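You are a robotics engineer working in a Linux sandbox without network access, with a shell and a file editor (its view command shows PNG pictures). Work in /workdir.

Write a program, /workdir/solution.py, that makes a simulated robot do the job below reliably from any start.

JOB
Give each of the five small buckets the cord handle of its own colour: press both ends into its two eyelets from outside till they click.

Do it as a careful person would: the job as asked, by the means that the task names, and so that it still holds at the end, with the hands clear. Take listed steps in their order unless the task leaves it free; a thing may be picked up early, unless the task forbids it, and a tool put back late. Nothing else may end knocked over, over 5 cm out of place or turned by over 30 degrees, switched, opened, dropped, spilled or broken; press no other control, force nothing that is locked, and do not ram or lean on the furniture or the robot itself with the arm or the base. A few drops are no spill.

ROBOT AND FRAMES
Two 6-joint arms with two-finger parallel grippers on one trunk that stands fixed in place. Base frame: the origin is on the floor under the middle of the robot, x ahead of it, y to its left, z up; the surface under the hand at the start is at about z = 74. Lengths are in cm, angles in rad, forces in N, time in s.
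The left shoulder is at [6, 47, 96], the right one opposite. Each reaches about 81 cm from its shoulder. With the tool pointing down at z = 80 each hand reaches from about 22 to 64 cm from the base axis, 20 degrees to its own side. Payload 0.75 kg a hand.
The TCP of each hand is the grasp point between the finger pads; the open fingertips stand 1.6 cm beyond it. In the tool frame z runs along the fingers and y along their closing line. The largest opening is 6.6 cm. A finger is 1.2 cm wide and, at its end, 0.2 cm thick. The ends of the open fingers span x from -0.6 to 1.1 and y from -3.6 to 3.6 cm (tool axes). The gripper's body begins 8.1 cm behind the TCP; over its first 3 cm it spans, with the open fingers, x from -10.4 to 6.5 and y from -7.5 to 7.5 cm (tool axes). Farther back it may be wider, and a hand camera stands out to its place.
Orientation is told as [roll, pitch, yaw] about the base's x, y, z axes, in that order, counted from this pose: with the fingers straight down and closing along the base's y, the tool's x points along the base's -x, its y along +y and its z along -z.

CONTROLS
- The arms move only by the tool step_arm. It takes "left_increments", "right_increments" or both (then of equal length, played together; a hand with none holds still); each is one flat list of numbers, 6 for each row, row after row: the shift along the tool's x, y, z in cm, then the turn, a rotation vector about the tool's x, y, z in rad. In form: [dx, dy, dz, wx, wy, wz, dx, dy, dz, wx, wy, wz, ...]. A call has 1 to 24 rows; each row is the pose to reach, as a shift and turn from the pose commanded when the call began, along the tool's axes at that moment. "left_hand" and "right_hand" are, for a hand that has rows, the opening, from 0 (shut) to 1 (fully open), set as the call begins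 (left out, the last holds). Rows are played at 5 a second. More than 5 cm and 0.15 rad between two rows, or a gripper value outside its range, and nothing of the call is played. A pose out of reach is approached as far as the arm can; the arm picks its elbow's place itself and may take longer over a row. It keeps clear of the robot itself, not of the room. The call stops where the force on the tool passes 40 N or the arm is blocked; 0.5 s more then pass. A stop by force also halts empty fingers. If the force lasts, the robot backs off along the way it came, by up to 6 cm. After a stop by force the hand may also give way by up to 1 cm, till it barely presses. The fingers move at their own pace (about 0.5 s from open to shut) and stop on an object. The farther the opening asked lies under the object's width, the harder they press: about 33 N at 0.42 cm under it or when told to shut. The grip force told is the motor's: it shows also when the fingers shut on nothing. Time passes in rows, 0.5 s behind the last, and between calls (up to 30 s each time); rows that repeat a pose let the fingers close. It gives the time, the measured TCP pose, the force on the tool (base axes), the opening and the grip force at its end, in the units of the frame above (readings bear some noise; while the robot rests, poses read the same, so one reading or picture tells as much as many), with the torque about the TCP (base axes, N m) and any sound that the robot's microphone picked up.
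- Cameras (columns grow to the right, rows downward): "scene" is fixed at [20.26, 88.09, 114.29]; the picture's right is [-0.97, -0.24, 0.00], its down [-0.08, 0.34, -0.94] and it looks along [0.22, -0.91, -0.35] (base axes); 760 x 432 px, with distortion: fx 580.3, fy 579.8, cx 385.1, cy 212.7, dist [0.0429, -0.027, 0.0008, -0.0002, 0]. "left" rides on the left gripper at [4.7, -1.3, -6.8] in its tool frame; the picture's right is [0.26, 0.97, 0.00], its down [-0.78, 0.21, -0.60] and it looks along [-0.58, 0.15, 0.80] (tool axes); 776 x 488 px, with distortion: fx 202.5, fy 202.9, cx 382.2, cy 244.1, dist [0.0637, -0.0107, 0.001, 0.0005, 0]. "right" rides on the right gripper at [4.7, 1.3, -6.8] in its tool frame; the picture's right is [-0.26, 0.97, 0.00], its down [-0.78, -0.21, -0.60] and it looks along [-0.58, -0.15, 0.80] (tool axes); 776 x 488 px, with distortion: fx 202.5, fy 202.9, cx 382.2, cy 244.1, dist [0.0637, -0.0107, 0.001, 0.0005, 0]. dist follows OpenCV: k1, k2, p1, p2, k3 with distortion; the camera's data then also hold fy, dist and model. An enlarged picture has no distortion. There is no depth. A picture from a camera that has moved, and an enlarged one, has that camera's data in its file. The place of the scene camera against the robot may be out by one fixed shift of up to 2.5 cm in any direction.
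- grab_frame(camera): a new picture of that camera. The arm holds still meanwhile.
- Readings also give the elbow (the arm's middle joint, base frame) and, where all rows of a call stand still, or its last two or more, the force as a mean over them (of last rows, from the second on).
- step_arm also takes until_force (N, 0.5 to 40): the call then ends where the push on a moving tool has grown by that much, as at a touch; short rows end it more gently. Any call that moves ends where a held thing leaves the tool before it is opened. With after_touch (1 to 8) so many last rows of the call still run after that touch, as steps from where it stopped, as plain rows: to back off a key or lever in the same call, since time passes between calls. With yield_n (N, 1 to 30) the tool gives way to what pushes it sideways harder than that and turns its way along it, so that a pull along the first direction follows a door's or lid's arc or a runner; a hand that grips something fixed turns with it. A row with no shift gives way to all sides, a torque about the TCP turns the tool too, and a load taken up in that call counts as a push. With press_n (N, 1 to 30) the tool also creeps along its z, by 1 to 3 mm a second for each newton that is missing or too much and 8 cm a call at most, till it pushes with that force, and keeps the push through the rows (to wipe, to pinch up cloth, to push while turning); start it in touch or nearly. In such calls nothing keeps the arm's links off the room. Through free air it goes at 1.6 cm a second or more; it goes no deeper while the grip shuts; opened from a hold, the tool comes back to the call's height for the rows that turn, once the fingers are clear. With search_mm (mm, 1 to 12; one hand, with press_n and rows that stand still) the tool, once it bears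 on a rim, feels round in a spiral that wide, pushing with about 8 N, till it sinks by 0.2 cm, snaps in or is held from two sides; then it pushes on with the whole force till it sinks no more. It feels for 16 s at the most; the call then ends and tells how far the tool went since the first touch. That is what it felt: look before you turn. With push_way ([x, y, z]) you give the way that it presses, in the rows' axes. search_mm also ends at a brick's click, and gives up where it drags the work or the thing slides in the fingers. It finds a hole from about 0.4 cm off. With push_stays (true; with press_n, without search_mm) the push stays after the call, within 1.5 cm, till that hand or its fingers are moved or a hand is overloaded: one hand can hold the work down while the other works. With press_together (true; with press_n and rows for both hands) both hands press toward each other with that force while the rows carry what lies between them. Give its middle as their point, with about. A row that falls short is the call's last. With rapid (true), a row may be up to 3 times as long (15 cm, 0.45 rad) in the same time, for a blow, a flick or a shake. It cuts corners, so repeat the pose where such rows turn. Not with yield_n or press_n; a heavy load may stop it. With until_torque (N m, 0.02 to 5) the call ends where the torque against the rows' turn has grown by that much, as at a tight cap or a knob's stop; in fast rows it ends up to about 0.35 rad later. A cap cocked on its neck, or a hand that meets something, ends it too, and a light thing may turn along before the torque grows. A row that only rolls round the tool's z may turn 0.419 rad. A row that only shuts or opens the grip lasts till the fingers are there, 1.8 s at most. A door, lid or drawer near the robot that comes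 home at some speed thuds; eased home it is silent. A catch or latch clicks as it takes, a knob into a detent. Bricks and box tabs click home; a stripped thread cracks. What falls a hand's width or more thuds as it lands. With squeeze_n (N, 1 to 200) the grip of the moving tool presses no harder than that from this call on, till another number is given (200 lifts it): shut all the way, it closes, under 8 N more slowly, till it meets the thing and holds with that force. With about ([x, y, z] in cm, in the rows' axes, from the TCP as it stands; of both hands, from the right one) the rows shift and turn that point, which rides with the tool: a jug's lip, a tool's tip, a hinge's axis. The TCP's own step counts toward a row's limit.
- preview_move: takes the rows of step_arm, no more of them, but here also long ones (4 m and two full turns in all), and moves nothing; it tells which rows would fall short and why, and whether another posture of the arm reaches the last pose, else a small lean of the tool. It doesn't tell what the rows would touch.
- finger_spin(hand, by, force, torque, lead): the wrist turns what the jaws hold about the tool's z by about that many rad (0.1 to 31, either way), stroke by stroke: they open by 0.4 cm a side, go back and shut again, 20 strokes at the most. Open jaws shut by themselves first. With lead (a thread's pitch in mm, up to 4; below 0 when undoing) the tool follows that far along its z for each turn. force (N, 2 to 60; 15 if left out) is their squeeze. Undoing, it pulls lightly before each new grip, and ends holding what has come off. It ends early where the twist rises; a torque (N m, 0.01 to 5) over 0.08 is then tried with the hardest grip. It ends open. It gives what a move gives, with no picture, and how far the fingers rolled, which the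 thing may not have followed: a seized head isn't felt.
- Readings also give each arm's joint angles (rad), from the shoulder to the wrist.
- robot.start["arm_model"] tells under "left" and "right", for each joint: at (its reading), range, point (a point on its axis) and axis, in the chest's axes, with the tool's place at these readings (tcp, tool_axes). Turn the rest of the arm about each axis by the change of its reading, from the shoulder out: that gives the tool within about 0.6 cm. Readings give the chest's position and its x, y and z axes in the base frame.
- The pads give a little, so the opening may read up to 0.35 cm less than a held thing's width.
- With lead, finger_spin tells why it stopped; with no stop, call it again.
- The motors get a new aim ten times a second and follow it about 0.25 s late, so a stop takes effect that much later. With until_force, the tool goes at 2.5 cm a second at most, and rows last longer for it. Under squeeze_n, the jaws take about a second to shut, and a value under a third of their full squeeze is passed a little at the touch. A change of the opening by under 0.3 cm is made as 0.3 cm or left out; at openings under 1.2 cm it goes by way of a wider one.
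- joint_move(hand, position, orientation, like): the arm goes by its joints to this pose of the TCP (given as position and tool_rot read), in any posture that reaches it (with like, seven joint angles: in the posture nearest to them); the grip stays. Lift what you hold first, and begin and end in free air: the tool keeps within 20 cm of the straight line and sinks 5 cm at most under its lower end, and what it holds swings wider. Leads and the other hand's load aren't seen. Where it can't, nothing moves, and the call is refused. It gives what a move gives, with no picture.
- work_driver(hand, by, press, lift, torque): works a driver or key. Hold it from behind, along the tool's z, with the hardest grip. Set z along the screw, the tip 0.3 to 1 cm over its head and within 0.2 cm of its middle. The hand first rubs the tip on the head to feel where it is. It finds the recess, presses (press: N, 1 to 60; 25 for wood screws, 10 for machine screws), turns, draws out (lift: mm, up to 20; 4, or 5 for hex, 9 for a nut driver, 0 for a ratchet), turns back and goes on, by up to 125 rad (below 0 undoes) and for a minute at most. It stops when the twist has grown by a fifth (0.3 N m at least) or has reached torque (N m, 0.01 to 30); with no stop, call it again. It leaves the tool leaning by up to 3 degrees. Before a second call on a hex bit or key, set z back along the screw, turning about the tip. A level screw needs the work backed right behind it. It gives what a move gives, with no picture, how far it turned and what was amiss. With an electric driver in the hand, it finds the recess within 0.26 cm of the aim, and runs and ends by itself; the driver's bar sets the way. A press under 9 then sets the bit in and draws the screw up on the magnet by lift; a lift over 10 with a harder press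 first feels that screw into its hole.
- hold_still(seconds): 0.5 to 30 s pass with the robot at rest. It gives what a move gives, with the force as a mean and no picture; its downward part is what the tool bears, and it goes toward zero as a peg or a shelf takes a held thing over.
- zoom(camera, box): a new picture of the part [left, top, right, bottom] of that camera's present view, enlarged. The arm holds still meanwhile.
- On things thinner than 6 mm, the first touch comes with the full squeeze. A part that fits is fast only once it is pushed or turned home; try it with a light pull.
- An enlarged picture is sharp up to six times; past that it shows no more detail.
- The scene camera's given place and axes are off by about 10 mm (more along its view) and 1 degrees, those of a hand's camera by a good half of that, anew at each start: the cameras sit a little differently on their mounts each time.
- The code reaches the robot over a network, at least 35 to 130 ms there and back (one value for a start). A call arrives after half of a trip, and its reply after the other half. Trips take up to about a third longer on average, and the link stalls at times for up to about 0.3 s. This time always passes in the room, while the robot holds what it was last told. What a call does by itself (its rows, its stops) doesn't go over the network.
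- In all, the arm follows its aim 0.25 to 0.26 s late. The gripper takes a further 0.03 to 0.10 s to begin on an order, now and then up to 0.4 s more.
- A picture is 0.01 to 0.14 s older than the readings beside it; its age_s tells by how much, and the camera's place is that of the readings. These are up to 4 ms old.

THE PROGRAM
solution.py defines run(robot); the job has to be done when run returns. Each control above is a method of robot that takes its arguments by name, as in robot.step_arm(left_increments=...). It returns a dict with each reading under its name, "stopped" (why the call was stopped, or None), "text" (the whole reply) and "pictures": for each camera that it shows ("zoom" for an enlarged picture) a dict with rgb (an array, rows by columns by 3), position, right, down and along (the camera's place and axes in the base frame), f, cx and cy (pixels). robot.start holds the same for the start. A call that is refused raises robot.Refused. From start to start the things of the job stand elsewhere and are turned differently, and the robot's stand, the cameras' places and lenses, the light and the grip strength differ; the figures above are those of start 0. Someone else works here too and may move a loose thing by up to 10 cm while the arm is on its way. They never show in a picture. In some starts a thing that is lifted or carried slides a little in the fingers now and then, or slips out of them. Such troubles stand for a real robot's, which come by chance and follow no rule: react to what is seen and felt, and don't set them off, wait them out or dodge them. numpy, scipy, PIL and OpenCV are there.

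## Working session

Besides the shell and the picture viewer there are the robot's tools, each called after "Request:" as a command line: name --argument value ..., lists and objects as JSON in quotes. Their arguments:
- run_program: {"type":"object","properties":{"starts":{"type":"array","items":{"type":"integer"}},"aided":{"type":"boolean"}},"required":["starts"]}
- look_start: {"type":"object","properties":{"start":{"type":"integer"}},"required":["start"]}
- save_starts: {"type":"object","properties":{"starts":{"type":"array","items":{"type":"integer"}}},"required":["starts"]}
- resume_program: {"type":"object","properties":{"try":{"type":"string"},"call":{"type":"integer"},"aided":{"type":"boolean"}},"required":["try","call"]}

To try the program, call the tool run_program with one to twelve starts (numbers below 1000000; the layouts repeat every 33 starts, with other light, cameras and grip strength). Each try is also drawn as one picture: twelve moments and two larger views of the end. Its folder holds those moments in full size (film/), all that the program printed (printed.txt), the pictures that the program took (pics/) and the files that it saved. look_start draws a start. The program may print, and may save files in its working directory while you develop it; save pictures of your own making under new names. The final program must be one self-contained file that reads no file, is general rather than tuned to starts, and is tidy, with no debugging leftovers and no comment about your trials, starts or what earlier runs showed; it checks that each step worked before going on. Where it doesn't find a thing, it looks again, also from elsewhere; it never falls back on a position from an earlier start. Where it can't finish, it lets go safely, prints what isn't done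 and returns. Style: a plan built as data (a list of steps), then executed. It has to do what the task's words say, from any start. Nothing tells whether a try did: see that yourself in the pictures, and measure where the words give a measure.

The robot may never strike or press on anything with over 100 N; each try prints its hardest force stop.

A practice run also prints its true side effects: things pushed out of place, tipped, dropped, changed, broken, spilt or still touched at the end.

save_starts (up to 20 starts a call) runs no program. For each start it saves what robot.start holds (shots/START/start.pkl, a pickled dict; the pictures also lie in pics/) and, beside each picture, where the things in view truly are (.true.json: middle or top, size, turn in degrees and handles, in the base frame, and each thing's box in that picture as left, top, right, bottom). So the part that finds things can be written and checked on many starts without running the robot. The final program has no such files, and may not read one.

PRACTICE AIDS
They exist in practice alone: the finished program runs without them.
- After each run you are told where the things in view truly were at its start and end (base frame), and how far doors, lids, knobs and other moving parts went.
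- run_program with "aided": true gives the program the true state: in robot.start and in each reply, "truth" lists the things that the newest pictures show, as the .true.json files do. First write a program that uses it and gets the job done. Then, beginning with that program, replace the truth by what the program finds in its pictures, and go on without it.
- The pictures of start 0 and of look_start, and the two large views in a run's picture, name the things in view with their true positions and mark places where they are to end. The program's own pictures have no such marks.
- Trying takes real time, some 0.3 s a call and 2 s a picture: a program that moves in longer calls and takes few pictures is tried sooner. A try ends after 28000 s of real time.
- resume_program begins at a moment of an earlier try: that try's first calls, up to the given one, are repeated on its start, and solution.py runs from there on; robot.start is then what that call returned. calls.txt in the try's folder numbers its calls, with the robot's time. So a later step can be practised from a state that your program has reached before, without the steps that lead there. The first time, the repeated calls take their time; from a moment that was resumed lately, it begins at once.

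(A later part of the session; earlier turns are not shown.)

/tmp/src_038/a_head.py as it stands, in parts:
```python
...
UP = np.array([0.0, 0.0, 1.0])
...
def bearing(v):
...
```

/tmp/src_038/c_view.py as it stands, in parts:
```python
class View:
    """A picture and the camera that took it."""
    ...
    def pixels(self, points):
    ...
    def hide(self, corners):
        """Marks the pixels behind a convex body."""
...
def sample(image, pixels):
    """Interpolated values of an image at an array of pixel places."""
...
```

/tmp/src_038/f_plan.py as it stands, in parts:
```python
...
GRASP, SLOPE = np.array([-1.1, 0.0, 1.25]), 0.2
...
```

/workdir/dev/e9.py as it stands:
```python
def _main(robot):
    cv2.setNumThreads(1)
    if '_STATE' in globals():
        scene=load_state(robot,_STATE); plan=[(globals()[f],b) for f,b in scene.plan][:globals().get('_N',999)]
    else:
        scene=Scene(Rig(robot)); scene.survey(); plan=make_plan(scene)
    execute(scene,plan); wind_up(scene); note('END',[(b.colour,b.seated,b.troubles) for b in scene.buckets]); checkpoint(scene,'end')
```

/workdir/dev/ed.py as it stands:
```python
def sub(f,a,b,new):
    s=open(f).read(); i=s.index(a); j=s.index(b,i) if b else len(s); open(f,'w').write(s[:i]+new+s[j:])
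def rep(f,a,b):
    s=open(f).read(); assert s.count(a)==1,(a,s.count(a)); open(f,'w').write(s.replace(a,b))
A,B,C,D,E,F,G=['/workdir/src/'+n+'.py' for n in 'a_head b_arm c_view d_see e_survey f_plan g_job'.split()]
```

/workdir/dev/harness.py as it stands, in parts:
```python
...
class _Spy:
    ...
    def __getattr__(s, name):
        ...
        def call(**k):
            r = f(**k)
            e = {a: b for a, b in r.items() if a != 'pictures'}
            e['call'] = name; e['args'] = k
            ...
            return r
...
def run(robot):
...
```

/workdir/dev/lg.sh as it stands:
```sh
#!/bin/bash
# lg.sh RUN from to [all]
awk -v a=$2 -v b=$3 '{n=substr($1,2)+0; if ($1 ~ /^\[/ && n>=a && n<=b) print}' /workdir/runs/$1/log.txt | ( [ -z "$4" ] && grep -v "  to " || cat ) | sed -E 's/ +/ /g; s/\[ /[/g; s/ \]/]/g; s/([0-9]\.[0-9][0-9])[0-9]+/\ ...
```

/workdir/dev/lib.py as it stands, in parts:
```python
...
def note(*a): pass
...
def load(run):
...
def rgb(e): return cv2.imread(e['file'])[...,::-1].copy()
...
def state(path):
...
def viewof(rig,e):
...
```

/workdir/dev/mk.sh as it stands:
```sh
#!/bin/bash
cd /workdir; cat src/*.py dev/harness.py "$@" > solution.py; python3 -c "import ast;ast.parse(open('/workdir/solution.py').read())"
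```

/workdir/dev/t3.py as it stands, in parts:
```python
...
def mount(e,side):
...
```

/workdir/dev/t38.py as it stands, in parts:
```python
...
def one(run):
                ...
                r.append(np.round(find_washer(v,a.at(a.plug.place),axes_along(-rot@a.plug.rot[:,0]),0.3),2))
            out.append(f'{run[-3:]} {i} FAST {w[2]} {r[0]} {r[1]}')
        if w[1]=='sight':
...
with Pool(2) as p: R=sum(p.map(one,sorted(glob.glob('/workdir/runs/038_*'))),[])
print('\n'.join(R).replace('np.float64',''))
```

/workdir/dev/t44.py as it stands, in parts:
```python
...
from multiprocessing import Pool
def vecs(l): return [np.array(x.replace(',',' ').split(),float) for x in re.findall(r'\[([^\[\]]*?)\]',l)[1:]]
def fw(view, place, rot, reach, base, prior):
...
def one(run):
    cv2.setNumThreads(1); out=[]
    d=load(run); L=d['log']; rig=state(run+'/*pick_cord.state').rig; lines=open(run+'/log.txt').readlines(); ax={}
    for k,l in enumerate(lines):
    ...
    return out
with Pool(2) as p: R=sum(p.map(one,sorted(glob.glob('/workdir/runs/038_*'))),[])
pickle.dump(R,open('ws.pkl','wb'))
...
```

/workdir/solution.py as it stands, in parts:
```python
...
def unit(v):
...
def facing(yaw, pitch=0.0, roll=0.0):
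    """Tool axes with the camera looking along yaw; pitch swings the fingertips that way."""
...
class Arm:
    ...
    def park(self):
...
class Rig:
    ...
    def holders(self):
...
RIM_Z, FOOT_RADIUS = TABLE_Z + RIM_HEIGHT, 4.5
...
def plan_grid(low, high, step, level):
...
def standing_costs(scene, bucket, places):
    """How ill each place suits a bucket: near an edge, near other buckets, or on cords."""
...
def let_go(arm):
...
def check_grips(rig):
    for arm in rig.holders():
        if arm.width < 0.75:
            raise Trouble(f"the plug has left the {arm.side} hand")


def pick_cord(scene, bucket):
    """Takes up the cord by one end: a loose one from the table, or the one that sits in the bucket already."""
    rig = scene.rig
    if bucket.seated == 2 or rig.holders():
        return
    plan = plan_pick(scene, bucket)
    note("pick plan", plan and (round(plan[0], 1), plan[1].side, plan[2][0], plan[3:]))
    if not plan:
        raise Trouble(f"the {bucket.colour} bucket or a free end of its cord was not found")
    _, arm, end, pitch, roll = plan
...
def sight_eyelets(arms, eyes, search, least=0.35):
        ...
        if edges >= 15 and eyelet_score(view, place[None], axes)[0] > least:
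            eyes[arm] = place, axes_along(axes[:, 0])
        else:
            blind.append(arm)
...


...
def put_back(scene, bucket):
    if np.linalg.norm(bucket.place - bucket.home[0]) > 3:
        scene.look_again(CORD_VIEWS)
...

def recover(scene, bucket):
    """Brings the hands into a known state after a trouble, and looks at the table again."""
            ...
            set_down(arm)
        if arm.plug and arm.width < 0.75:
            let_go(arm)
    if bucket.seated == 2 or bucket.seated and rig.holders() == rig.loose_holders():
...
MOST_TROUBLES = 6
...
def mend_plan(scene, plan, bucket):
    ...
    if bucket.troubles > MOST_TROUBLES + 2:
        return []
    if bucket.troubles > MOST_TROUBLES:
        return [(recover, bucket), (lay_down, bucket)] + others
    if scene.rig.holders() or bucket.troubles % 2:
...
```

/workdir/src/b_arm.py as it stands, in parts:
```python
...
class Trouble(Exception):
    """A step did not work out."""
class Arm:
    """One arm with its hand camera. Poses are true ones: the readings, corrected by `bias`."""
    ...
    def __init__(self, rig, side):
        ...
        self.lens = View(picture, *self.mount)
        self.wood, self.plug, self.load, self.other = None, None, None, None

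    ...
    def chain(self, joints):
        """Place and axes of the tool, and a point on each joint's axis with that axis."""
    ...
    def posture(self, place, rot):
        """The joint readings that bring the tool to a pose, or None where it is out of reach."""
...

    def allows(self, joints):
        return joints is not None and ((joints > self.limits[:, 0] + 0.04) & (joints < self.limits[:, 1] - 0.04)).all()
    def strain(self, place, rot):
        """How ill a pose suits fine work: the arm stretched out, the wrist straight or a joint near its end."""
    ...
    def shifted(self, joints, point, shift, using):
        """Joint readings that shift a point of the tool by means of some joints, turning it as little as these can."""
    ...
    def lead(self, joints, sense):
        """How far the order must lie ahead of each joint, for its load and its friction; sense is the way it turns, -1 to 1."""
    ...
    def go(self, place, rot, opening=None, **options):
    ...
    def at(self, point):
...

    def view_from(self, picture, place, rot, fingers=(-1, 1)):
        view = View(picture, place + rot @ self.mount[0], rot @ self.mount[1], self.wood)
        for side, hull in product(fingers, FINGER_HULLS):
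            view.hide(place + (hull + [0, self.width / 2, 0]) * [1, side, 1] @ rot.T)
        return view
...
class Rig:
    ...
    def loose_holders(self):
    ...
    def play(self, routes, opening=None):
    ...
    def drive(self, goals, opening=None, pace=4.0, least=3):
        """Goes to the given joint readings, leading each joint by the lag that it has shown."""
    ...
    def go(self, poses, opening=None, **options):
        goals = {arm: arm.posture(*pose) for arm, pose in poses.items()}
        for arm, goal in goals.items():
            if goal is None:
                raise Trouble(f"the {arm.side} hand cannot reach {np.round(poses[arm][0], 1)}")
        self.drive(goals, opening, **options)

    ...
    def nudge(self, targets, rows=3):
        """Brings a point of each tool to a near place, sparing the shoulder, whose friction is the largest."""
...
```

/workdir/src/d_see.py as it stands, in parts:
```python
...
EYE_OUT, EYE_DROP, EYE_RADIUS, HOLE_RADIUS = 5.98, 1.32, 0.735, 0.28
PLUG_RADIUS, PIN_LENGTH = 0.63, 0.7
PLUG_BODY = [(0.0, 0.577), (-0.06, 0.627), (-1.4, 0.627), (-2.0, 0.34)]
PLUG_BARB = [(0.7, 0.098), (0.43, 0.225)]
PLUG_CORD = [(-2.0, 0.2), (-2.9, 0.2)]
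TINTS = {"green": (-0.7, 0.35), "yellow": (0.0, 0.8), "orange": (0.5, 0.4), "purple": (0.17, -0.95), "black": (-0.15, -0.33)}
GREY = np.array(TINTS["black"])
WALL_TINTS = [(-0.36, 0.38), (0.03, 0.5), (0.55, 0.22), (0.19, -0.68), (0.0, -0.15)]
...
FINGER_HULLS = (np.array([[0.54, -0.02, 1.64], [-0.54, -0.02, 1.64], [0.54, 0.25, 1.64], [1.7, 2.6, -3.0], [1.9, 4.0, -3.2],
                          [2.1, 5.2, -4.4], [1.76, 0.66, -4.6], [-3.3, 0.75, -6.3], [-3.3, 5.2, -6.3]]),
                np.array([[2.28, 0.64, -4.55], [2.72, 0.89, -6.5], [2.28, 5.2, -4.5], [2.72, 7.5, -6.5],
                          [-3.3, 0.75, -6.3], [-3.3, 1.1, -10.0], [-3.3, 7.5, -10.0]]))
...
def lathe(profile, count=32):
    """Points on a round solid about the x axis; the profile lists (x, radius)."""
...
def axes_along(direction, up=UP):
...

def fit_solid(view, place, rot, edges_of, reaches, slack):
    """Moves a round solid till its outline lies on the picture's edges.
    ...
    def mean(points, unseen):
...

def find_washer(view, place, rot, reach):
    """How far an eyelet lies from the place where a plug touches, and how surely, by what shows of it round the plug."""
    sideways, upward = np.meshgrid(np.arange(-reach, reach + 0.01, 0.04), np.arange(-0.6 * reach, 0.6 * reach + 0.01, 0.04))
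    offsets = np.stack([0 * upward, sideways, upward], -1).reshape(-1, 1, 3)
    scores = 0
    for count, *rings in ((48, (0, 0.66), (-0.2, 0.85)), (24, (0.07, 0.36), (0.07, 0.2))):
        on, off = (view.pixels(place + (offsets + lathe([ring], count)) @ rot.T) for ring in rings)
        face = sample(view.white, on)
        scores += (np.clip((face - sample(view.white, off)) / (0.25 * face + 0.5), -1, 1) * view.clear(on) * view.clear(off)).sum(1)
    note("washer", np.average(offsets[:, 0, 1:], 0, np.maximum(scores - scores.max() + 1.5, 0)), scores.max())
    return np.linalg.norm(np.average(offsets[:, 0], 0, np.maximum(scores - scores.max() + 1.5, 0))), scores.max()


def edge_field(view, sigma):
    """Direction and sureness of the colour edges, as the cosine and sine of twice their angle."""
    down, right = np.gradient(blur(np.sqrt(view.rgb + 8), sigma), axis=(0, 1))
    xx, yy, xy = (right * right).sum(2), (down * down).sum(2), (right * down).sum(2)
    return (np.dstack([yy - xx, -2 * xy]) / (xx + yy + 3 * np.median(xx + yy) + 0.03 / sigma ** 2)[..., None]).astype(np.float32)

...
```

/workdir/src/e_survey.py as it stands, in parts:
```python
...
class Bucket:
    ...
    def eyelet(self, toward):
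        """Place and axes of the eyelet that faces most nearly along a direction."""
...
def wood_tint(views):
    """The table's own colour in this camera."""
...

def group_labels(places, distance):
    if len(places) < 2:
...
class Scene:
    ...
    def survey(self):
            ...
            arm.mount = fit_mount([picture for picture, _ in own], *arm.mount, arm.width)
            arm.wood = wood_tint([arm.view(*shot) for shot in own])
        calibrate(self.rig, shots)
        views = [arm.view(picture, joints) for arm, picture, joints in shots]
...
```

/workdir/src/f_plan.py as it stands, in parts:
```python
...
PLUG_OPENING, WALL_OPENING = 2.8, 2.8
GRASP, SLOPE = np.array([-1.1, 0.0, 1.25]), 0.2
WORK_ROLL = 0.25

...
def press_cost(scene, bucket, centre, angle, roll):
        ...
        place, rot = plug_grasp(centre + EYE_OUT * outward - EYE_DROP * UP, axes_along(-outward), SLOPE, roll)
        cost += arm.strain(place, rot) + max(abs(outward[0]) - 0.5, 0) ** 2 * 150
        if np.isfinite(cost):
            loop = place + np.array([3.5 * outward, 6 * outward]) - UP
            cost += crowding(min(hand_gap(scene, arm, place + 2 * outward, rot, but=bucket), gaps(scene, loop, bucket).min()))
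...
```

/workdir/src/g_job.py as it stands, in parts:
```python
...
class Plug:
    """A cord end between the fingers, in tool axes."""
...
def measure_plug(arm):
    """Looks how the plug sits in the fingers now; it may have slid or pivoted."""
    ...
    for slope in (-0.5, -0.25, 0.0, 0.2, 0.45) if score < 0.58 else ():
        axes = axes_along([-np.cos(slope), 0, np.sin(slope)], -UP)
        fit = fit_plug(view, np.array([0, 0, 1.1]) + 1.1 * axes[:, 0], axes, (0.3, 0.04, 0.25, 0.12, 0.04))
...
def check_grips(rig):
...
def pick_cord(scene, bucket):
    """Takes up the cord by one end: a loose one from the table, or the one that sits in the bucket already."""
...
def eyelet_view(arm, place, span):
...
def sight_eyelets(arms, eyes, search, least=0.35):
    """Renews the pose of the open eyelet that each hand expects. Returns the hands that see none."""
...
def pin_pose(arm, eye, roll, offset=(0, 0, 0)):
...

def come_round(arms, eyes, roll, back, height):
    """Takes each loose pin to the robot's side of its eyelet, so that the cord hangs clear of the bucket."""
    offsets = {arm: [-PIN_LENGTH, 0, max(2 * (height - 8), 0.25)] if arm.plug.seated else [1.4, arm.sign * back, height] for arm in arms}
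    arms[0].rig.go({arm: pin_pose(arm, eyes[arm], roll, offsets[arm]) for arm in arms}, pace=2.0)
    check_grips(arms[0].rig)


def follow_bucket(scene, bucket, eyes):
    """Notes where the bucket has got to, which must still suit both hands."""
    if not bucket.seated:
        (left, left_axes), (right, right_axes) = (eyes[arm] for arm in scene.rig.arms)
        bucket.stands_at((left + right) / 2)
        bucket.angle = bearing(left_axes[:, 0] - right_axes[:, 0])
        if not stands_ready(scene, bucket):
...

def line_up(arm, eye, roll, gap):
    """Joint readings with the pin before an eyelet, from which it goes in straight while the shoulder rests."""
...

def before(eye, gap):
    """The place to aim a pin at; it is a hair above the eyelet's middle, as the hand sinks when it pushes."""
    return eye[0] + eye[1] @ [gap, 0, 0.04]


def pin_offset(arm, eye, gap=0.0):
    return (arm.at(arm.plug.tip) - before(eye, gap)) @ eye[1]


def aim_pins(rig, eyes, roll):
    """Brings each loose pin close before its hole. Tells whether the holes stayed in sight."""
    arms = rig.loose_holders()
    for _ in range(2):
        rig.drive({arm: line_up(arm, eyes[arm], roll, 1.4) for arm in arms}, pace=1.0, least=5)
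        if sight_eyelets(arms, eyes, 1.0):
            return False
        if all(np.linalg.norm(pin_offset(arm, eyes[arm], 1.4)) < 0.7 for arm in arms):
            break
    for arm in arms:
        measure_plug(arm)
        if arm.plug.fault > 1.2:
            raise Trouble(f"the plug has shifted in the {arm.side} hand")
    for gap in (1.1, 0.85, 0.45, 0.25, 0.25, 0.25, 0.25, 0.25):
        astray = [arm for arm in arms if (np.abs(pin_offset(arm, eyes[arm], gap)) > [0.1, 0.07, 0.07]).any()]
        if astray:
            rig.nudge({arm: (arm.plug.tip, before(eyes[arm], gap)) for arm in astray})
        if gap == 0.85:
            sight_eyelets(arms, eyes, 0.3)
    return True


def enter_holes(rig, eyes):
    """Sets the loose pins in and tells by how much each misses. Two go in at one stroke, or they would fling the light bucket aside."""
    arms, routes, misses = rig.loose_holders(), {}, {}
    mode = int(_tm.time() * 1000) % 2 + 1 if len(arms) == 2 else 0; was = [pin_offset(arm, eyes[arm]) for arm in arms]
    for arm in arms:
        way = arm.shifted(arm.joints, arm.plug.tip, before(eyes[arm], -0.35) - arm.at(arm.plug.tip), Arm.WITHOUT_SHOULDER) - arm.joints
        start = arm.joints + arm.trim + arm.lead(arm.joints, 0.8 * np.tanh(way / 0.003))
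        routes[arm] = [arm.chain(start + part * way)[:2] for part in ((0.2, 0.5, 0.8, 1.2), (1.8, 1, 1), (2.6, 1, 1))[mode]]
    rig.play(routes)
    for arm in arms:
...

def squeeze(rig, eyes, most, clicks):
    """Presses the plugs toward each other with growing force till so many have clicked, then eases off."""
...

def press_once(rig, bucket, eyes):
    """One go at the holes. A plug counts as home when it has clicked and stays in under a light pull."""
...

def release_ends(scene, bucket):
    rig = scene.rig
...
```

```bash
cd /workdir/dev; cat > p1.py <<'E'
from ed import *
rep(B,'''    def view_from(self, picture, place, rot, fingers=(-1, 1)):
        view = View(picture, place + rot @ self.mount[0], rot @ self.mount[1], self.wood)
        for side, hull in product(fingers, FINGER_HULLS):
            view.hide(place + (hull + [0, self.width / 2, 0]) * [1, side, 1] @ rot.T)''','''    def view_from(self, picture, place, rot, fingers=(-1, 1), width=None):
        view = View(picture, place + rot @ self.mount[0], rot @ self.mount[1], self.wood)
        for side, hull in product(fingers, FINGER_HULLS):
            view.hide(place + (hull + [0, (width or self.width) / 2, 0]) * [1, side, 1] @ rot.T)''')
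rep(B,"self.wood, self.plug, self.load, self.other = None, None, None, None","self.wood, self.peep, self.plug, self.load, self.other = None, None, None, None, None")
rep(E,'''def group_labels(''','''def peep_offset(arm, picture):
    """How far beside a held pin an eyelet has to be, for this camera to see it through the slit between the fingers."""
    view, rot = arm.view_from(picture, np.zeros(3), np.eye(3), width=1.12), held_axes(SLOPE)
    view.hide(GRASP + lathe(PLUG_BODY + PLUG_BARB, 12) @ rot.T)
    offsets = np.arange(-1.6, 1.61, 0.1)[:, None] * [0, 1, 0]
    shares = view.clear(view.pixels(GRASP + offsets[:, None] + lathe([(1.8, HOLE_RADIUS), (1.8, EYE_RADIUS)]) @ rot.T)).mean(1)
    note("peep", arm.side, arm.mount[0], shares.max(), offsets[(np.minimum(shares, 0.8) - 0.15 * np.abs(offsets[:, 1])).argmax()])
    return offsets[(np.minimum(shares, 0.8) - 0.15 * np.abs(offsets[:, 1])).argmax()]


def group_labels(''')
rep(E,'''            arm.wood = wood_tint([arm.view(*shot) for shot in own])
''','''            arm.wood, arm.peep = wood_tint([arm.view(*shot) for shot in own]), peep_offset(arm, own[0][0])
''')
rep(F,"GRASP, SLOPE = np.array([-1.1, 0.0, 1.25]), 0.2\n","")
rep(D,"PLUG_CORD = [(-2.0, 0.2), (-2.9, 0.2)]\n","PLUG_CORD = [(-2.0, 0.2), (-2.9, 0.2)]\nGRASP, SLOPE = np.array([-1.1, 0.0, 1.25]), 0.2\n")
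rep(D,'''def fit_solid(''','''def held_axes(slope):
    """The axes of a plug between the fingers, in tool axes; its pin points away from the camera."""
    return axes_along([-np.cos(slope), 0, np.sin(slope)], -UP)


def fit_solid(''')
rep(G,"axes = axes_along([-np.cos(slope), 0, np.sin(slope)], -UP)","axes = held_axes(slope)")
sub(D,"def find_washer(","def edge_field(",'''def find_washer(view, place, rot, reach):
    """Looks for an eyelet by what shows of it round a plug that touches at a place.

    Gives its distance from that place, the number of edge points that speak for it, and the number that can be seen there.
    """
    sideways, upward = np.meshgrid(np.arange(-reach, reach + 0.01, 0.04), np.arange(-0.6 * reach, 0.6 * reach + 0.01, 0.04))
    offsets = np.stack([0 * upward, sideways, upward], -1).reshape(-1, 3)
    scores, shown = 0, 0
    for count, *rings in ((48, (0, 0.66), (-0.2, 0.85)), (24, (0.07, 0.36), (0.07, 0.2))):
        on, off = (view.pixels(place + (offsets[:, None] + lathe([ring], count)) @ rot.T) for ring in rings)
        face, clear = sample(view.white, on), view.clear(on) & view.clear(off)
        scores += (np.clip((face - sample(view.white, off)) / (0.25 * face + 0.5), -1, 1) * clear).sum(1)
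        shown += clear[np.linalg.norm(offsets, axis=1).argmin()].sum()
    note("washer", np.average(offsets[:, 1:], 0, np.maximum(scores - scores.max() + 1.5, 0)), scores.max(), shown)
    return np.linalg.norm(np.average(offsets, 0, np.maximum(scores - scores.max() + 1.5, 0))), scores.max(), shown


''')
rep(F,'''        cost += arm.strain(place, rot) + max(abs(outward[0]) - 0.5, 0) ** 2 * 150
''','''        cost += arm.strain(place, rot) + max(abs(outward[0]) - 0.5, 0) ** 2 * 150
        cost += 12 * (arm.sign * roll < 0) * max(abs(arm.peep[1]) - abs(arm.other.peep[1]) - 0.3, 0)
''')
sub(G,"def come_round(","def follow_bucket(",'''def come_round(arms, eyes, roll, back, height):
    """Takes each loose pin to the robot's side of its eyelet, so that the cord hangs clear of the bucket.

    A hand that moves alone goes to the side that it leans to, or its body would meet the other's.
    """
    if len(arms) == 1 and arms[0].sign * roll < 0:
        back = -3.0 * (height > 5)
    offsets = {arm: [-PIN_LENGTH, 0, max(2 * (height - 8), 0.25)] if arm.plug.seated else [1.4, arm.sign * back, height] for arm in arms}
    arms[0].rig.go({arm: pin_pose(arm, eyes[arm], roll, offsets[arm]) for arm in arms}, pace=2.0)
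    check_grips(arms[0].rig)


''')
sub(G,"def line_up(","def squeeze(",'''def before(eye, gap):
    """The place to aim a pin at; it is a hair above the eyelet's middle, as the hand sinks when it pushes."""
    return eye[0] + eye[1] @ [gap, 0, 0.04]


def pin_offset(arm, eye, gap=0.0, aside=0.0):
    return (arm.at(arm.plug.tip + aside * arm.peep) - before(eye, gap)) @ eye[1]


def line_up(scene, bucket, eyes):
    """Brings the loose pins to where they go in straight while the shoulders rest. Returns the hands that see no eyelet from there."""
    arms, goals = scene.rig.loose_holders(), {}
    for _ in range(2):
        for arm in arms:
            place, rot = pin_pose(arm, eyes[arm], bucket.roll)
            goals[arm] = arm.shifted(arm.reach(place, rot), arm.plug.tip, 1.4 * eyes[arm][1][:, 0] - rot @ arm.peep, Arm.WITHOUT_SHOULDER)
        scene.rig.drive(goals, pace=1.0, least=5)
        blind = sight_eyelets(arms, eyes, 1.2, 0.5)
        follow_bucket(scene, bucket, eyes)
        if all(np.linalg.norm(pin_offset(arm, eyes[arm], 1.4, 1)) < 0.5 for arm in arms):
            break
    return blind


def aim_pins(rig, eyes):
    """Brings each loose pin close before its hole, with a last look on the way."""
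    arms = rig.loose_holders()
    for arm in arms:
        measure_plug(arm)
        if arm.plug.fault > 1.2:
            raise Trouble(f"the plug has shifted in the {arm.side} hand")
    for gap, aside in [(1.1, 1), (0.85, 1), (0.45, 0)] + [(0.25 if len(arms) == 2 else 0.15, 0)] * 5:
        astray = [arm for arm in arms if (np.abs(pin_offset(arm, eyes[arm], gap, aside)) > [0.1, 0.07, 0.07]).any()]
        if astray:
            rig.nudge({arm: (arm.plug.tip + aside * arm.peep, before(eyes[arm], gap)) for arm in astray})
        if gap == 0.85:
            sight_eyelets(arms, eyes, 0.3)


def enter_holes(rig, eyes):
    """Sets the loose pins in; two go in at one stroke, or they would fling the light bucket aside.

    Tells by how much each pin misses, as far as the cameras can see it.
    """
    arms, routes, misses = rig.loose_holders(), {}, []
    was = [pin_offset(arm, eyes[arm]) for arm in arms]  # DEV
    for arm in arms:
        way = arm.shifted(arm.joints, arm.plug.tip, before(eyes[arm], -0.35) - arm.at(arm.plug.tip), Arm.WITHOUT_SHOULDER) - arm.joints
        start = arm.joints + arm.trim + arm.lead(arm.joints, 0.8 * np.tanh(way / 0.003))
        routes[arm] = [arm.chain(start + part * way)[:2] for part in ((1.8, 1, 1) if len(arms) == 2 else (0.2, 0.5, 0.8, 1.2))]
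    rig.play(routes)
    for arm in arms:
        tip = arm.at(arm.plug.tip)
        distance, score, shown = find_washer(eyelet_view(arm, tip, 4.0), tip, eyes[arm][1], 1.3)
        if score > 8 or shown > 14:
            misses.append(distance if score > 8 else np.inf)
    note("ENTER", len(arms) - 1, [round(min(float(miss), 1.4), 2) for miss in misses], was, [pin_offset(arm, eyes[arm]) for arm in arms])
    return misses


''')
sub(G,"def press_once(","def release_ends(",'''def tell_seated(scene, bucket, eyes):
    """Finds out which one of the two plugs has gone home: it has an eyelet round it, while the other faces an open one."""
    def ringed(arm):
        face = arm.at(arm.plug.place)
        _, score, shown = find_washer(eyelet_view(arm, face, 4.0), face, eyes[arm][1], 0.3)
        return score - 0.5 * shown

    likely, bucket.seated = max(scene.rig.arms, key=ringed), 1
    for fast in (likely, likely.other, likely):
        fast.plug.seated, fast.other.plug.seated, bucket.angle = True, False, bearing(eyes[fast][1][:, 0])
        note("FAST", fast.side)
        if not line_up(scene, bucket, eyes):
            break
    eyes[fast] = fast.at(fast.plug.place), eyes[fast][1]


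def press_once(scene, bucket, eyes):
    """One go at the holes. A plug counts as home when it has clicked and stays in under a light pull."""
    rig = scene.rig
    arms, rig.heard = rig.loose_holders(), ""
    misses = enter_holes(rig, eyes)
    beside = [miss for miss in misses if miss > 0.19]
    if "snap" in rig.heard or not beside or len(beside) < len(misses) and beside[0] < 0.7:
        squeeze(rig, eyes, min(19 + 2 * bucket.squeezes, 25), max(len(arms) - len(beside), 1))
        bucket.squeezes += "snap" not in rig.heard and bool(misses)
        note("RESULT", bucket.colour, rig.heard.count("snap"))
    if "snap" not in rig.heard:
        back_off(rig, eyes, 1.6 * len(arms))
    elif back_off(rig, eyes, 1.0) < 0.55:
        bucket.seated = 2
    else:
        back_off(rig, eyes, 0.6)
        for arm in arms:
            eyes[arm] = arm.at(arm.plug.tip) - 1.4 * eyes[arm][1][:, 0], eyes[arm][1]
        if len(arms) == 2:
            tell_seated(scene, bucket, eyes)


def press_ends_in(scene, bucket):
    rig = scene.rig
    if bucket.seated == 2:
        return
    eyes = {arm: bucket.eyelet([0, arm.sign, 0]) for arm in rig.arms}
    come_round(rig.arms, eyes, bucket.roll, 6.0, 15.0)
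    if bucket.seated:
        come_round(rig.arms, eyes, bucket.roll, 7.0, 8.0)
    for attempt in range(10):
        if not attempt or line_up(scene, bucket, eyes):
            find_eyelets(scene, bucket, eyes)
            line_up(scene, bucket, eyes)
        aim_pins(rig, eyes)
        press_once(scene, bucket, eyes)
        if bucket.seated == 2:
            return
        check_grips(rig)
    raise Trouble(f"the {bucket.colour} cord's pins keep missing the holes")


''')
rep(B,'''    def allows(self''','''    def reach(self, place, rot):
        joints = self.posture(place, rot)
        if joints is None:
            raise Trouble(f"the {self.side} hand cannot reach {np.round(place, 1)}")
        return joints

    def allows(self''')
rep(B,'''        goals = {arm: arm.posture(*pose) for arm, pose in poses.items()}
        for arm, goal in goals.items():
            if goal is None:
                raise Trouble(f"the {arm.side} hand cannot reach {np.round(poses[arm][0], 1)}")
        self.drive(goals, opening, **options)''','''        self.drive({arm: arm.reach(*pose) for arm, pose in poses.items()}, opening, **options)''')
E
python3 p1.py
cat > t45.py <<'E'
from lib import *
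import re
from multiprocessing import Pool
def vecs(l): return [np.array(x.replace(',',' ').split(),float) for x in re.findall(r'\[([^\[\]]*?)\]',l)[1:]]
def one(run):
    cv2.setNumThreads(1); out=[]
    d=load(run); L=d['log']; rig=state(run+'/*pick_cord.state').rig; lines=open(run+'/log.txt').readlines(); ax={}; SH={}
    for a in rig.arms:
        e=next(e for e in d['pics'] if e['args']['camera']==a.side); out.append(f"{run[-3:]} {a.mount[0].round(1)} peep {peep_offset(a,dict(e['pic'],rgb=rgb(e)))[1]:.1f}")
    for k,l in enumerate(lines):
        w=l.split()
        if len(w)<3 or not w[0][1:-1].isdigit(): continue
        i=int(w[0][1:-1])
        if w[1]=='held':
            a=getattr(rig,w[2]); p,x=vecs(l)[:2]; a.plug=Plug(p,axes_along(x,-UP)); a.plug.place=p; a.plug.rot=axes_along(x,-UP)
        if w[1]=='eyelet': ax[w[2]]=axes_along(vecs(l)[1])
        if w[1]=='washer' and np.linalg.norm(vecs(l)[0])<.19:
            v,a=viewof(rig,L[i-1]); at,rot=a.pose; v.hide(at + (a.plug.place + 1.06 * lathe(PLUG_BODY + PLUG_BARB, 12) @ a.plug.rot.T) @ rot.T)
            r=find_washer(v,a.at(a.plug.tip),ax[a.side],0.4); SH.setdefault(a.side,[]).append(f'{r[1]:.0f}/{r[2]}')
        if w[1]=='FAST':
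            r=[]
            for e in L[i-2:i]:
                v,a=viewof(rig,e); at,rot=a.pose; v.hide(at + (a.plug.place + 1.06 * lathe(PLUG_BODY + PLUG_BARB, 12) @ a.plug.rot.T) @ rot.T)
                r.append(np.round(find_washer(v,a.at(a.plug.place),axes_along(-rot@a.plug.rot[:,0]),0.3),2))
            out.append(f'{run[-3:]} {i} FAST {w[2]} {r[0]} {r[1]}')
    return out+[str(SH)]
with Pool(2) as p: R=sum(p.map(one,sorted(glob.glob('/workdir/runs/038_*'))),[])
print('\n'.join(R).replace('np.float64',''))
E
OMP_NUM_THREADS=1 python3 t45.py
```

```text
132 [ 4.9 -1.2 -6.8] peep 0.0
132 [ 3.   1.3 -6. ] peep 0.0
132 159 FAST left [ 0.1 12.3  5. ] [0.14 2.57 5.  ]
132 448 FAST left [ 0.1  14.71  8.  ] [0.06 1.38 6.  ]
132 615 FAST right [0.17 2.39 5.  ] [ 0.12 13.72  7.  ]
132 805 FAST left [ 0.13 16.19  9.  ] [0.15 1.33 5.  ]
{'left': ['26/24', '24/23', '28/24', '23/24'], 'right': ['29/24', '27/25', '30/24', '26/27']}
133 [ 4.6 -1.1 -6.8] peep 0.0
133 [ 4.4  1.9 -6.2] peep -0.6
{}
134 [ 4.6 -1.3 -6.6] peep 0.0
134 [ 4.2  0.9 -5.4] peep 0.0
134 233 FAST right [0.13 0.5  8.  ] [ 0.08 12.87 10.  ]
134 593 FAST right [0.05 0.3  5.  ] [ 0.11 13.3  14.  ]
{'left': ['29/25', '28/27', '25/23', '28/22', '24/24', '31/26'], 'right': ['18/24', '20/26', '26/25', '36/25']}
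135 [ 4.7 -0.8 -6.2] peep 0.0
135 [ 3.7  1.  -5.7] peep 0.0
135 389 FAST right [ 0.17  3.59 12.  ] [ 0.1  14.61 11.  ]
{'left': ['26/24', '20/28', '34/28'], 'right': ['32/29', '30/24', '23/27']}
136 [ 5.5 -1.4 -7.3] peep 0.0
136 [ 3.6  1.5 -7. ] peep 0.0
136 144 FAST left [0.18 8.09 5.  ] [0.1  0.44 6.  ]
136 519 FAST left [ 0.16 12.38  4.  ] [0.13 3.94 5.  ]
136 710 FAST left [ 0.1  14.09  8.  ] [0.06 1.35 5.  ]
{'left': ['24/24', '28/25', '24/21', '22/20', '32/26', '24/26'], 'right': ['30/26', '29/28', '31/26', '28/28', '33/25']}
137 [ 4.5 -1.1 -6.3] peep 0.0
137 [ 5.6  2.  -7.3] peep -0.4
137 138 FAST right [ 0.05  1.77 11.  ] [ 0.12 12.02  8.  ]
137 447 FAST left [ 0.09 13.84 10.  ] [0.17 2.   6.  ]
{'right': ['22/17', '24/19', '28/19'], 'left': ['30/25', '23/27']}
138 [ 4.4 -1.6 -7.1] peep 0.2
138 [ 3.8  2.  -6.4] peep -1.1
{}
139 [ 4. -1. -7.] peep 0.0
139 [ 4.1  0.8 -7. ] peep 0.0
139 828 FAST left [ 0.11 14.14  6.  ] [0.14 1.67 8.  ]
{'left': ['26/28', '33/29', '25/25', '21/25', '27/27', '34/27'], 'right': ['29/28', '33/28', '30/27', '19/27', '32/28', '35/28']}
140 [ 4.7 -1.3 -5.8] peep 0.0
140 [ 4.7  2.3 -7.2] peep -1.2
{}
141 [ 4.5 -1.4 -6.9] peep 0.0
141 [ 5.   1.5 -6.6] peep 0.0
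141 782 FAST left [ 0.13 12.    5.  ] [ 0.02  0.72 11.  ]
{'left': ['27/26', '27/26', '25/24', '27/23', '28/26', '23/25'], 'right': ['25/21', '29/22', '30/26', '25/24', '27/21', '27/26']}
142 [ 4.  -1.2 -6.5] peep 0.0
142 [ 5.3  1.4 -7.1] peep 0.0
142 112 FAST right [0.04 1.14 8.  ] [ 0.14 11.59  5.  ]
{'right': ['23/24', '23/22', '26/24', '30/22'], 'left': ['30/27', '27/26', '31/25', '25/25', '23/26']}
```

```bash
cd /workdir; grep -h "TROUBLE" runs/0[23]*/log.txt | sed -E 's/^\[[0-9]+\] TROUBLE \w+ //; s/(green|black|orange|yellow|purple)/C/g; s/[-0-9. ]{3,}/ N /g' | sort | uniq -c | sort -rn; grep -h HEARD runs/0[23]*/log.txt | cut -d' ' -f3- | sort | uniq -c | sort -rn; grep -l "thud" runs/03*/log.txt
```

```text
     38 press_ends_in the C cord's pins keep missing the holes
     29 bring_bucket the C bucket cannot be brought
     21 take_both_ends the C cord's end is not where it was
      8 lay_down the left hand cannot reach [ N ]
      8 bring_bucket the C bucket is not where it was
      6 press_ends_in the C bucket has left its place
      5 pick_cord a move was stopped: stopped in row N (right hand): the force on the tool passed its limit at N N (the readings are from after the stop); the commanded pose is now the measured one
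      5 bring_bucket there is no room to work on the C bucket
      4 press_ends_in the plug has shifted in the left hand
      4 press_ends_in the C bucket has slid from its place
      4 pick_cord the right hand cannot reach [ N ]
      4 pick_cord no end of the C cord can be taken
      3 take_both_ends the fingers did not get the plug properly
      2 pick_cord a move was stopped: stopped in row N (left hand): the force on the tool passed its limit at N N (the readings are from after the stop); the commanded pose is now the measured one
      2 lay_down the right hand cannot reach [ N ]
      2 bring_bucket the C bucket does not stand as it should
      1 take_both_ends a move was stopped: stopped in row N (left hand): the arm was blocked; the commanded pose is now the measured one
      1 press_ends_in an eyelet of the C bucket was not found
      1 press_ends_in a move was stopped: stopped in row N (right hand): the force on the tool passed its limit at N N (the readings are from after the stop); the commanded pose is now the measured one
      1 bring_bucket the C cord's end is not where it was
     51 snap
     37 snap, snap
      8 thud
      4 thud, thud
      2 thud, thud, thud
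runs/036_start103/log.txt
runs/036_start104/log.txt
runs/036_start99/log.txt
runs/038_start132/log.txt
runs/038_start133/log.txt
runs/038_start135/log.txt
runs/038_start137/log.txt
runs/038_start138/log.txt
runs/038_start140/log.txt
```

```bash
cd /workdir; for r in 036_start103 036_start104 036_start99 038_start132 038_start135 038_start138 038_start140; do echo == $r; grep -E "STATE|TROUBLE|thud" runs/$r/log.txt | grep -B1 -A1 thud | cut -c1-120; done
```

```text
== 036_start103
[702] STATE orange_bring_bucket cpu 86 t 987.7
[717] HEARD thud
[737] STATE orange_take_both_ends cpu 88 t 1043.2
== 036_start104
[392] STATE yellow_take_both_ends cpu 47 t 512.9
[395] HEARD thud
[402] TROUBLE yellow take_both_ends the yellow cord's end is not where it was
== 036_start99
[305] STATE orange_take_both_ends cpu 39 t 409.9
[308] HEARD thud
[325] STATE orange_press_ends_in cpu 40 t 437.0
--
[570] STATE orange_take_both_ends cpu 59 t 741.5
[573] HEARD thud
[588] STATE orange_press_ends_in cpu 60 t 766.5
== 038_start132
[864] STATE purple_recover cpu 118 t 1173.4
[867] HEARD thud
[884] STATE purple_make_room cpu 122 t 1197.0
--
[1075] TROUBLE purple lay_down the left hand cannot reach [ 34.  -21.  119.6]
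[1076] HEARD thud, thud
[1077] STATE end cpu 151 t 1514.6
== 038_start135
[817] TROUBLE yellow lay_down the left hand cannot reach [ 29.5 -15.  119.6]
[818] HEARD thud, thud
[819] STATE end cpu 146 t 1229.5
== 038_start138
[974] TROUBLE yellow lay_down the left hand cannot reach [ 32.  -21.  119.6]
[975] HEARD thud, thud, thud
[976] STATE end cpu 148 t 1017.6
== 038_start140
[879] TROUBLE orange lay_down the right hand cannot reach [ 39.   18.  119.6]
[880] HEARD thud, thud
[881] STATE end cpu 112 t 915.5
```

```bash
cd /workdir/dev; ./lg.sh 036_start99 300 316 1; echo; ./lg.sh 036_start104 388 404 1; echo; ./lg.sh 036_start103 712 722 1; echo; ./lg.sh 038_start132 855 870 1
```

```text
[300] to left [35.1 16.2 86.3] err [0.01 0.06 -0.06] F [-3.8 2.7 -0.4] w 1.12
[301] eyelet left [34.49 12.98 84.97] [0.09 0.98 0.10] 41 0.89 rel [-1.66 -0.07 -0.13]
[302] held left [-0.72 -0.01 0.92] [-0.99 -0.00 -0.10] 0.59 fault 1.68
[302] TROUBLE orange press_ends_in the plug has shifted in the left hand
[302] STATE orange_recover cpu 39 t 401.8
[304] to left [35.1 16.3 99.] err [0.09 -0.05 -0.03] F [0.4 -0.3 -3.2] w 1.12
[304] to right [33.2 0.3 99.] err [-0.01 0.02 -0.04] F [1. 0.5 -1.7] w 1.12
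[305] to left [33. 8.5 106.] err [0.02 -0.06 0.11] F [3.4 -4.3 1.7] w 1.12
[305] to right [33. -8.5 106.] err [-0.11 0.03 0.07] F [3.3 4.4 2.1] w 1.12
[305] STATE orange_pick_cord cpu 39 t 409.9
[305] STATE orange_bring_bucket cpu 39 t 409.9
[305] STATE orange_take_both_ends cpu 39 t 409.9
[306] held left [-0.72 -0.00 0.93] [-0.99 -0.00 -0.09] 0.74 fault 1.64
[307] to left [33. 8.5 120.] err [-0.12 0.54 0.72] F [-0.6 0.3 -3.] w 1.12
[307] to right [33. -8.5 120.] err [-0.47 -0.3 0.91] F [-1.7 -1.3 -4.] w 1.12
[308] HEARD thud
[310] to left [35.8 -4.2 99.] err [0.14 0.2 -0.3] F [0.4 -0.4 0.9] w 2.82
[310] to right [35. -17. 128.] err [-0.1 -0.17 0.44] F [1.6 2.6 1.6] w 1.12
[313] plug 1.0 53 [35.27 -12.69 97.39] [0.09 0.06 -0.99] in hand [0.74 0.01 8.72] [-0.98 -0.09 0.13]
[314] to left [35.5 -8.5 99.7] err [0.01 -0.02 -0.17] F [-2.4 3.2 0.2] w 3.4
[315] plug 1.0 53 [35.21 -13.11 97.44] [0.09 0.05 -0.99] in hand [-0.77 -0.00 4.97] [-0.97 -0.00 0.21]
[316] to left [35.2 -12.3 98.8] err [0.05 -0.09 -0.26] F [-3. 4. 0.3] w 3.4

[388] eyelet left [31.50 -5.52 82.85] [-0.03 0.99 -0.00] 38 0.69 rel [-1.50 -0.02 -0.09]
[389] held left [-1.05 0.00 0.91] [-0.99 0.00 -0.12] 0.4 fault 1.82
[389] TROUBLE yellow press_ends_in the plug has shifted in the left hand
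[389] STATE yellow_recover cpu 47 t 505.2
[391] to left [31.1 -2.2 99.] err [-0.03 -0.01 0.32] F [-1.1 1.8 -1.6] w 1.14
[391] to right [32.1 -18.2 99.] err [0.12 -0.03 -0.04] F [0.1 0.6 -3.] w 1.14
[392] to left [33. 8.5 106.] err [-0.01 0.16 0.06] F [2.4 -5.1 2.2] w 1.14
[392] to right [33. -8.5 106.] err [-0.05 -0.17 0.14] F [1.1 -0.2 -2.2] w 1.14
[392] STATE yellow_pick_cord cpu 47 t 512.9
[392] STATE yellow_bring_bucket cpu 47 t 512.9
[392] STATE yellow_take_both_ends cpu 47 t 512.9
[393] held left [-0.99 -0.01 0.98] [-0.99 -0.00 -0.13] 0.66 fault 1.88
[394] to left [33. 8.5 120.] err [-0.19 0.53 1.11] F [-2.4 1.8 -3.1] w 1.14
[394] to right [33. -8.5 120.] err [-0.3 -0.44 0.48] F [-1. 0.3 -3.5] w 1.14
[395] HEARD thud
[397] to left [35.8 -4.2 99.] err [0.19 0.19 -0.16] F [1.2 -0.9 2.] w 2.85
[397] to right [35. -17. 128.] err [-0.05 -0.18 0.58] F [2.5 4.9 4.] w 1.14
[400] plug 1.0 55 [36.52 -15.82 97.34] [0.13 -0.03 -0.99] in hand [1.19 -1.40 11.74] [-0.96 -0.14 0.22]
[401] to left [36.7 -11.4 99.2] err [-0.01 0.11 -0.07] F [-3.8 5.3 0.3] w 3.38
[402] plug -0.08 7 [37.90 -15.62 99.13] [0.18 -0.04 -0.98] in hand [0.5 -1.6 4.12] [-0.97 -0.06 0.20]
[402] TROUBLE yellow take_both_ends the yellow cord's end is not where it was
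[402] STATE yellow_recover cpu 48 t 529.1
[404] to left [30. 42. 102.] err [-0.14 -0.34 -0.25] F [4.1 -0.9 1.1] w 6.61

[712] plug 1.0 42 [35.23 13.68 96.46] [0.02 0.01 -1.] in hand [-1.13 -0.20 1.17] [-0.98 -0.02 0.18]
[713] shut 1.1 33.2
[714] held right [-1.15 -0.00 1.21] [-0.98 0.00 0.17] 0.67 fault 0.12
[715] to left [33. 8.5 106.] err [-0.14 -0.03 -0.15] F [0. -0.3 0.7] w 1.12
[715] to right [33. -8.5 106.] err [-0.34 -0.02 -0.02] F [2.7 3.8 1.5] w 1.1
[716] to left [33. 8.5 120.] err [-0.23 -0. 0.06] F [-0.6 0.7 -3.3] w 1.12
[716] to right [33. -8.5 120.] err [-0.72 -0.09 1.03] F [-1.4 -2.3 -2.7] w 1.1
[717] HEARD thud
[719] to right [35. -38. 125.] err [-0.37 0.01 0.25] F [2.6 0.5 3.1] w 1.1
[720] to left [34. 6. 103.] err [-0.02 0.01 -0.12] F [-3.2 5.6 -2.] w 6.6
[722] to left [41.3 6.4 95.6] err [-0.18 0.07 -0.17] F [4.6 -6.2 -0.1] w 6.6

[855] to left [30. 42. 102.] err [0.03 0.05 0.16] F [3.1 0.2 0.5] w 6.59
[856] to right [30.6 -4.6 93.] err [0.33 -0. 0.02] F [-2.9 -4.9 -0.4] w 2.81
[858] to right [30.8 -4.9 80.6] err [0.06 -0.08 0.05] F [0.5 0.6 1.6] w 2.81
[859] plug 0.81 0 [29.33 -3.44 74.49] [-0.58 0.80 0.03] in hand [-0.81 0.53 6.44] [-0.98 0.10 0.15]
[860] to right [30.4 -4.9 77.2] err [-0.01 -0.1 -0.18] F [0.2 0.4 1.] w 2.81
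[861] plug 0.76 0 [29.3 -3.45 74.47] [-0.59 0.80 0.01] in hand [-1.22 -0.03 2.92] [-0.97 0.01 0.22]
[862] to right [30.1 -4.5 75.4] err [0.07 -0.04 0.14] F [-4.4 -7.8 6.5] w 2.27
[863] plug 0.74 0 [29.27 -3.48 74.43] [-0.59 0.80 0.03] in hand [-1.12 0.08 1.34] [-0.98 -0.00 0.17]
[864] TROUBLE purple pick_cord a move was stopped: stopped in row 1 right hand: the force on the tool passed its limit at 40 N the readings are from after the stop; the commanded pose is now
[864] STATE purple_recover cpu 118 t 1173.4
[866] to right [30.1 -4.5 93.] err [-0.02 0.05 0.8] F [0.1 0.6 -1.6] w 1.22
[867] HEARD thud
[867] to right [30. -42. 102.] err [-0.37 0.05 0.03] F [4.3 1.1 0.1] w 6.59
[868] to left [40. 35.5 104.8] err [0.26 0.04 0.11] F [-2.6 0.6 -1.7] w 6.59
[870] to left [42. 13.5 104.8] err [-0.04 -0.07 -0.2] F [-2. 3. -2.2] w 6.59
```

```bash
cd /workdir/dev; cat > p2.py <<'E'
from ed import *
rep(G,'''    if np.linalg.norm(bucket.place - bucket.home[0]) > 3:''','''    if bucket.home and np.linalg.norm(bucket.place - bucket.home[0]) > 3:''')
sub(G,"    for arm in rig.holders():\n        arm.other.park()","def recover(",'''    for arm in rig.holders():
        arm.other.park()
        arm.park()
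        places = plan_grid((scene.near + 6, 8), (42, 36), 1.0, RIM_Z).reshape(-1, 3) * [1, arm.sign, 1]
        centre = places[standing_costs(scene, bucket if arm.plug.seated else None, places).argmin()]
        rot = facing(-arm.sign * np.pi / 2, SLOPE)
        if arm.plug.seated:
            bucket.place, bucket.angle = centre, arm.sign * np.pi / 2
        for aside, height in ((7.3, 22), (7.3, 0.2)) if arm.plug.seated else ((0, 22), (5, -8)):
            arm.go(centre + [0, arm.sign * aside, height], rot, pace=2.0)
    release_ends(scene, bucket)


''')
rep(G,'''        if arm.plug and arm.width < 0.75:
            let_go(arm)''','''        if arm.width < (0.75 if arm.plug else 2.0):
            let_go(arm)''')
rep(G,'''        return []
    if bucket.troubles > MOST_TROUBLES:
        return [(recover, bucket), (lay_down, bucket)] + others''','''        return [] if scene.rig.holders() else others
    if bucket.troubles > MOST_TROUBLES:
        return [(step, bucket) for step in (recover, lay_down, put_back)] + others''')
rep(G,'''            eyes[arm] = place, axes_along(axes[:, 0])
''','''            too_near = 0.02 * max(np.linalg.norm(place - view.place) - 12, 0)
            eyes[arm] = place + too_near * unit(place - view.place), axes_along(axes[:, 0])
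''')
rep('/workdir/dev/harness.py','''            r = f(**k)
''','''            if len(_log) > globals().get('_CAP', 1000): raise RuntimeError('dev cap')
            r = f(**k)
''')
E
python3 p2.py; cd ..; dev/mk.sh dev/e9.py; python3 -m pyflakes solution.py 2>/dev/null | head
```

```text
(no output)
```

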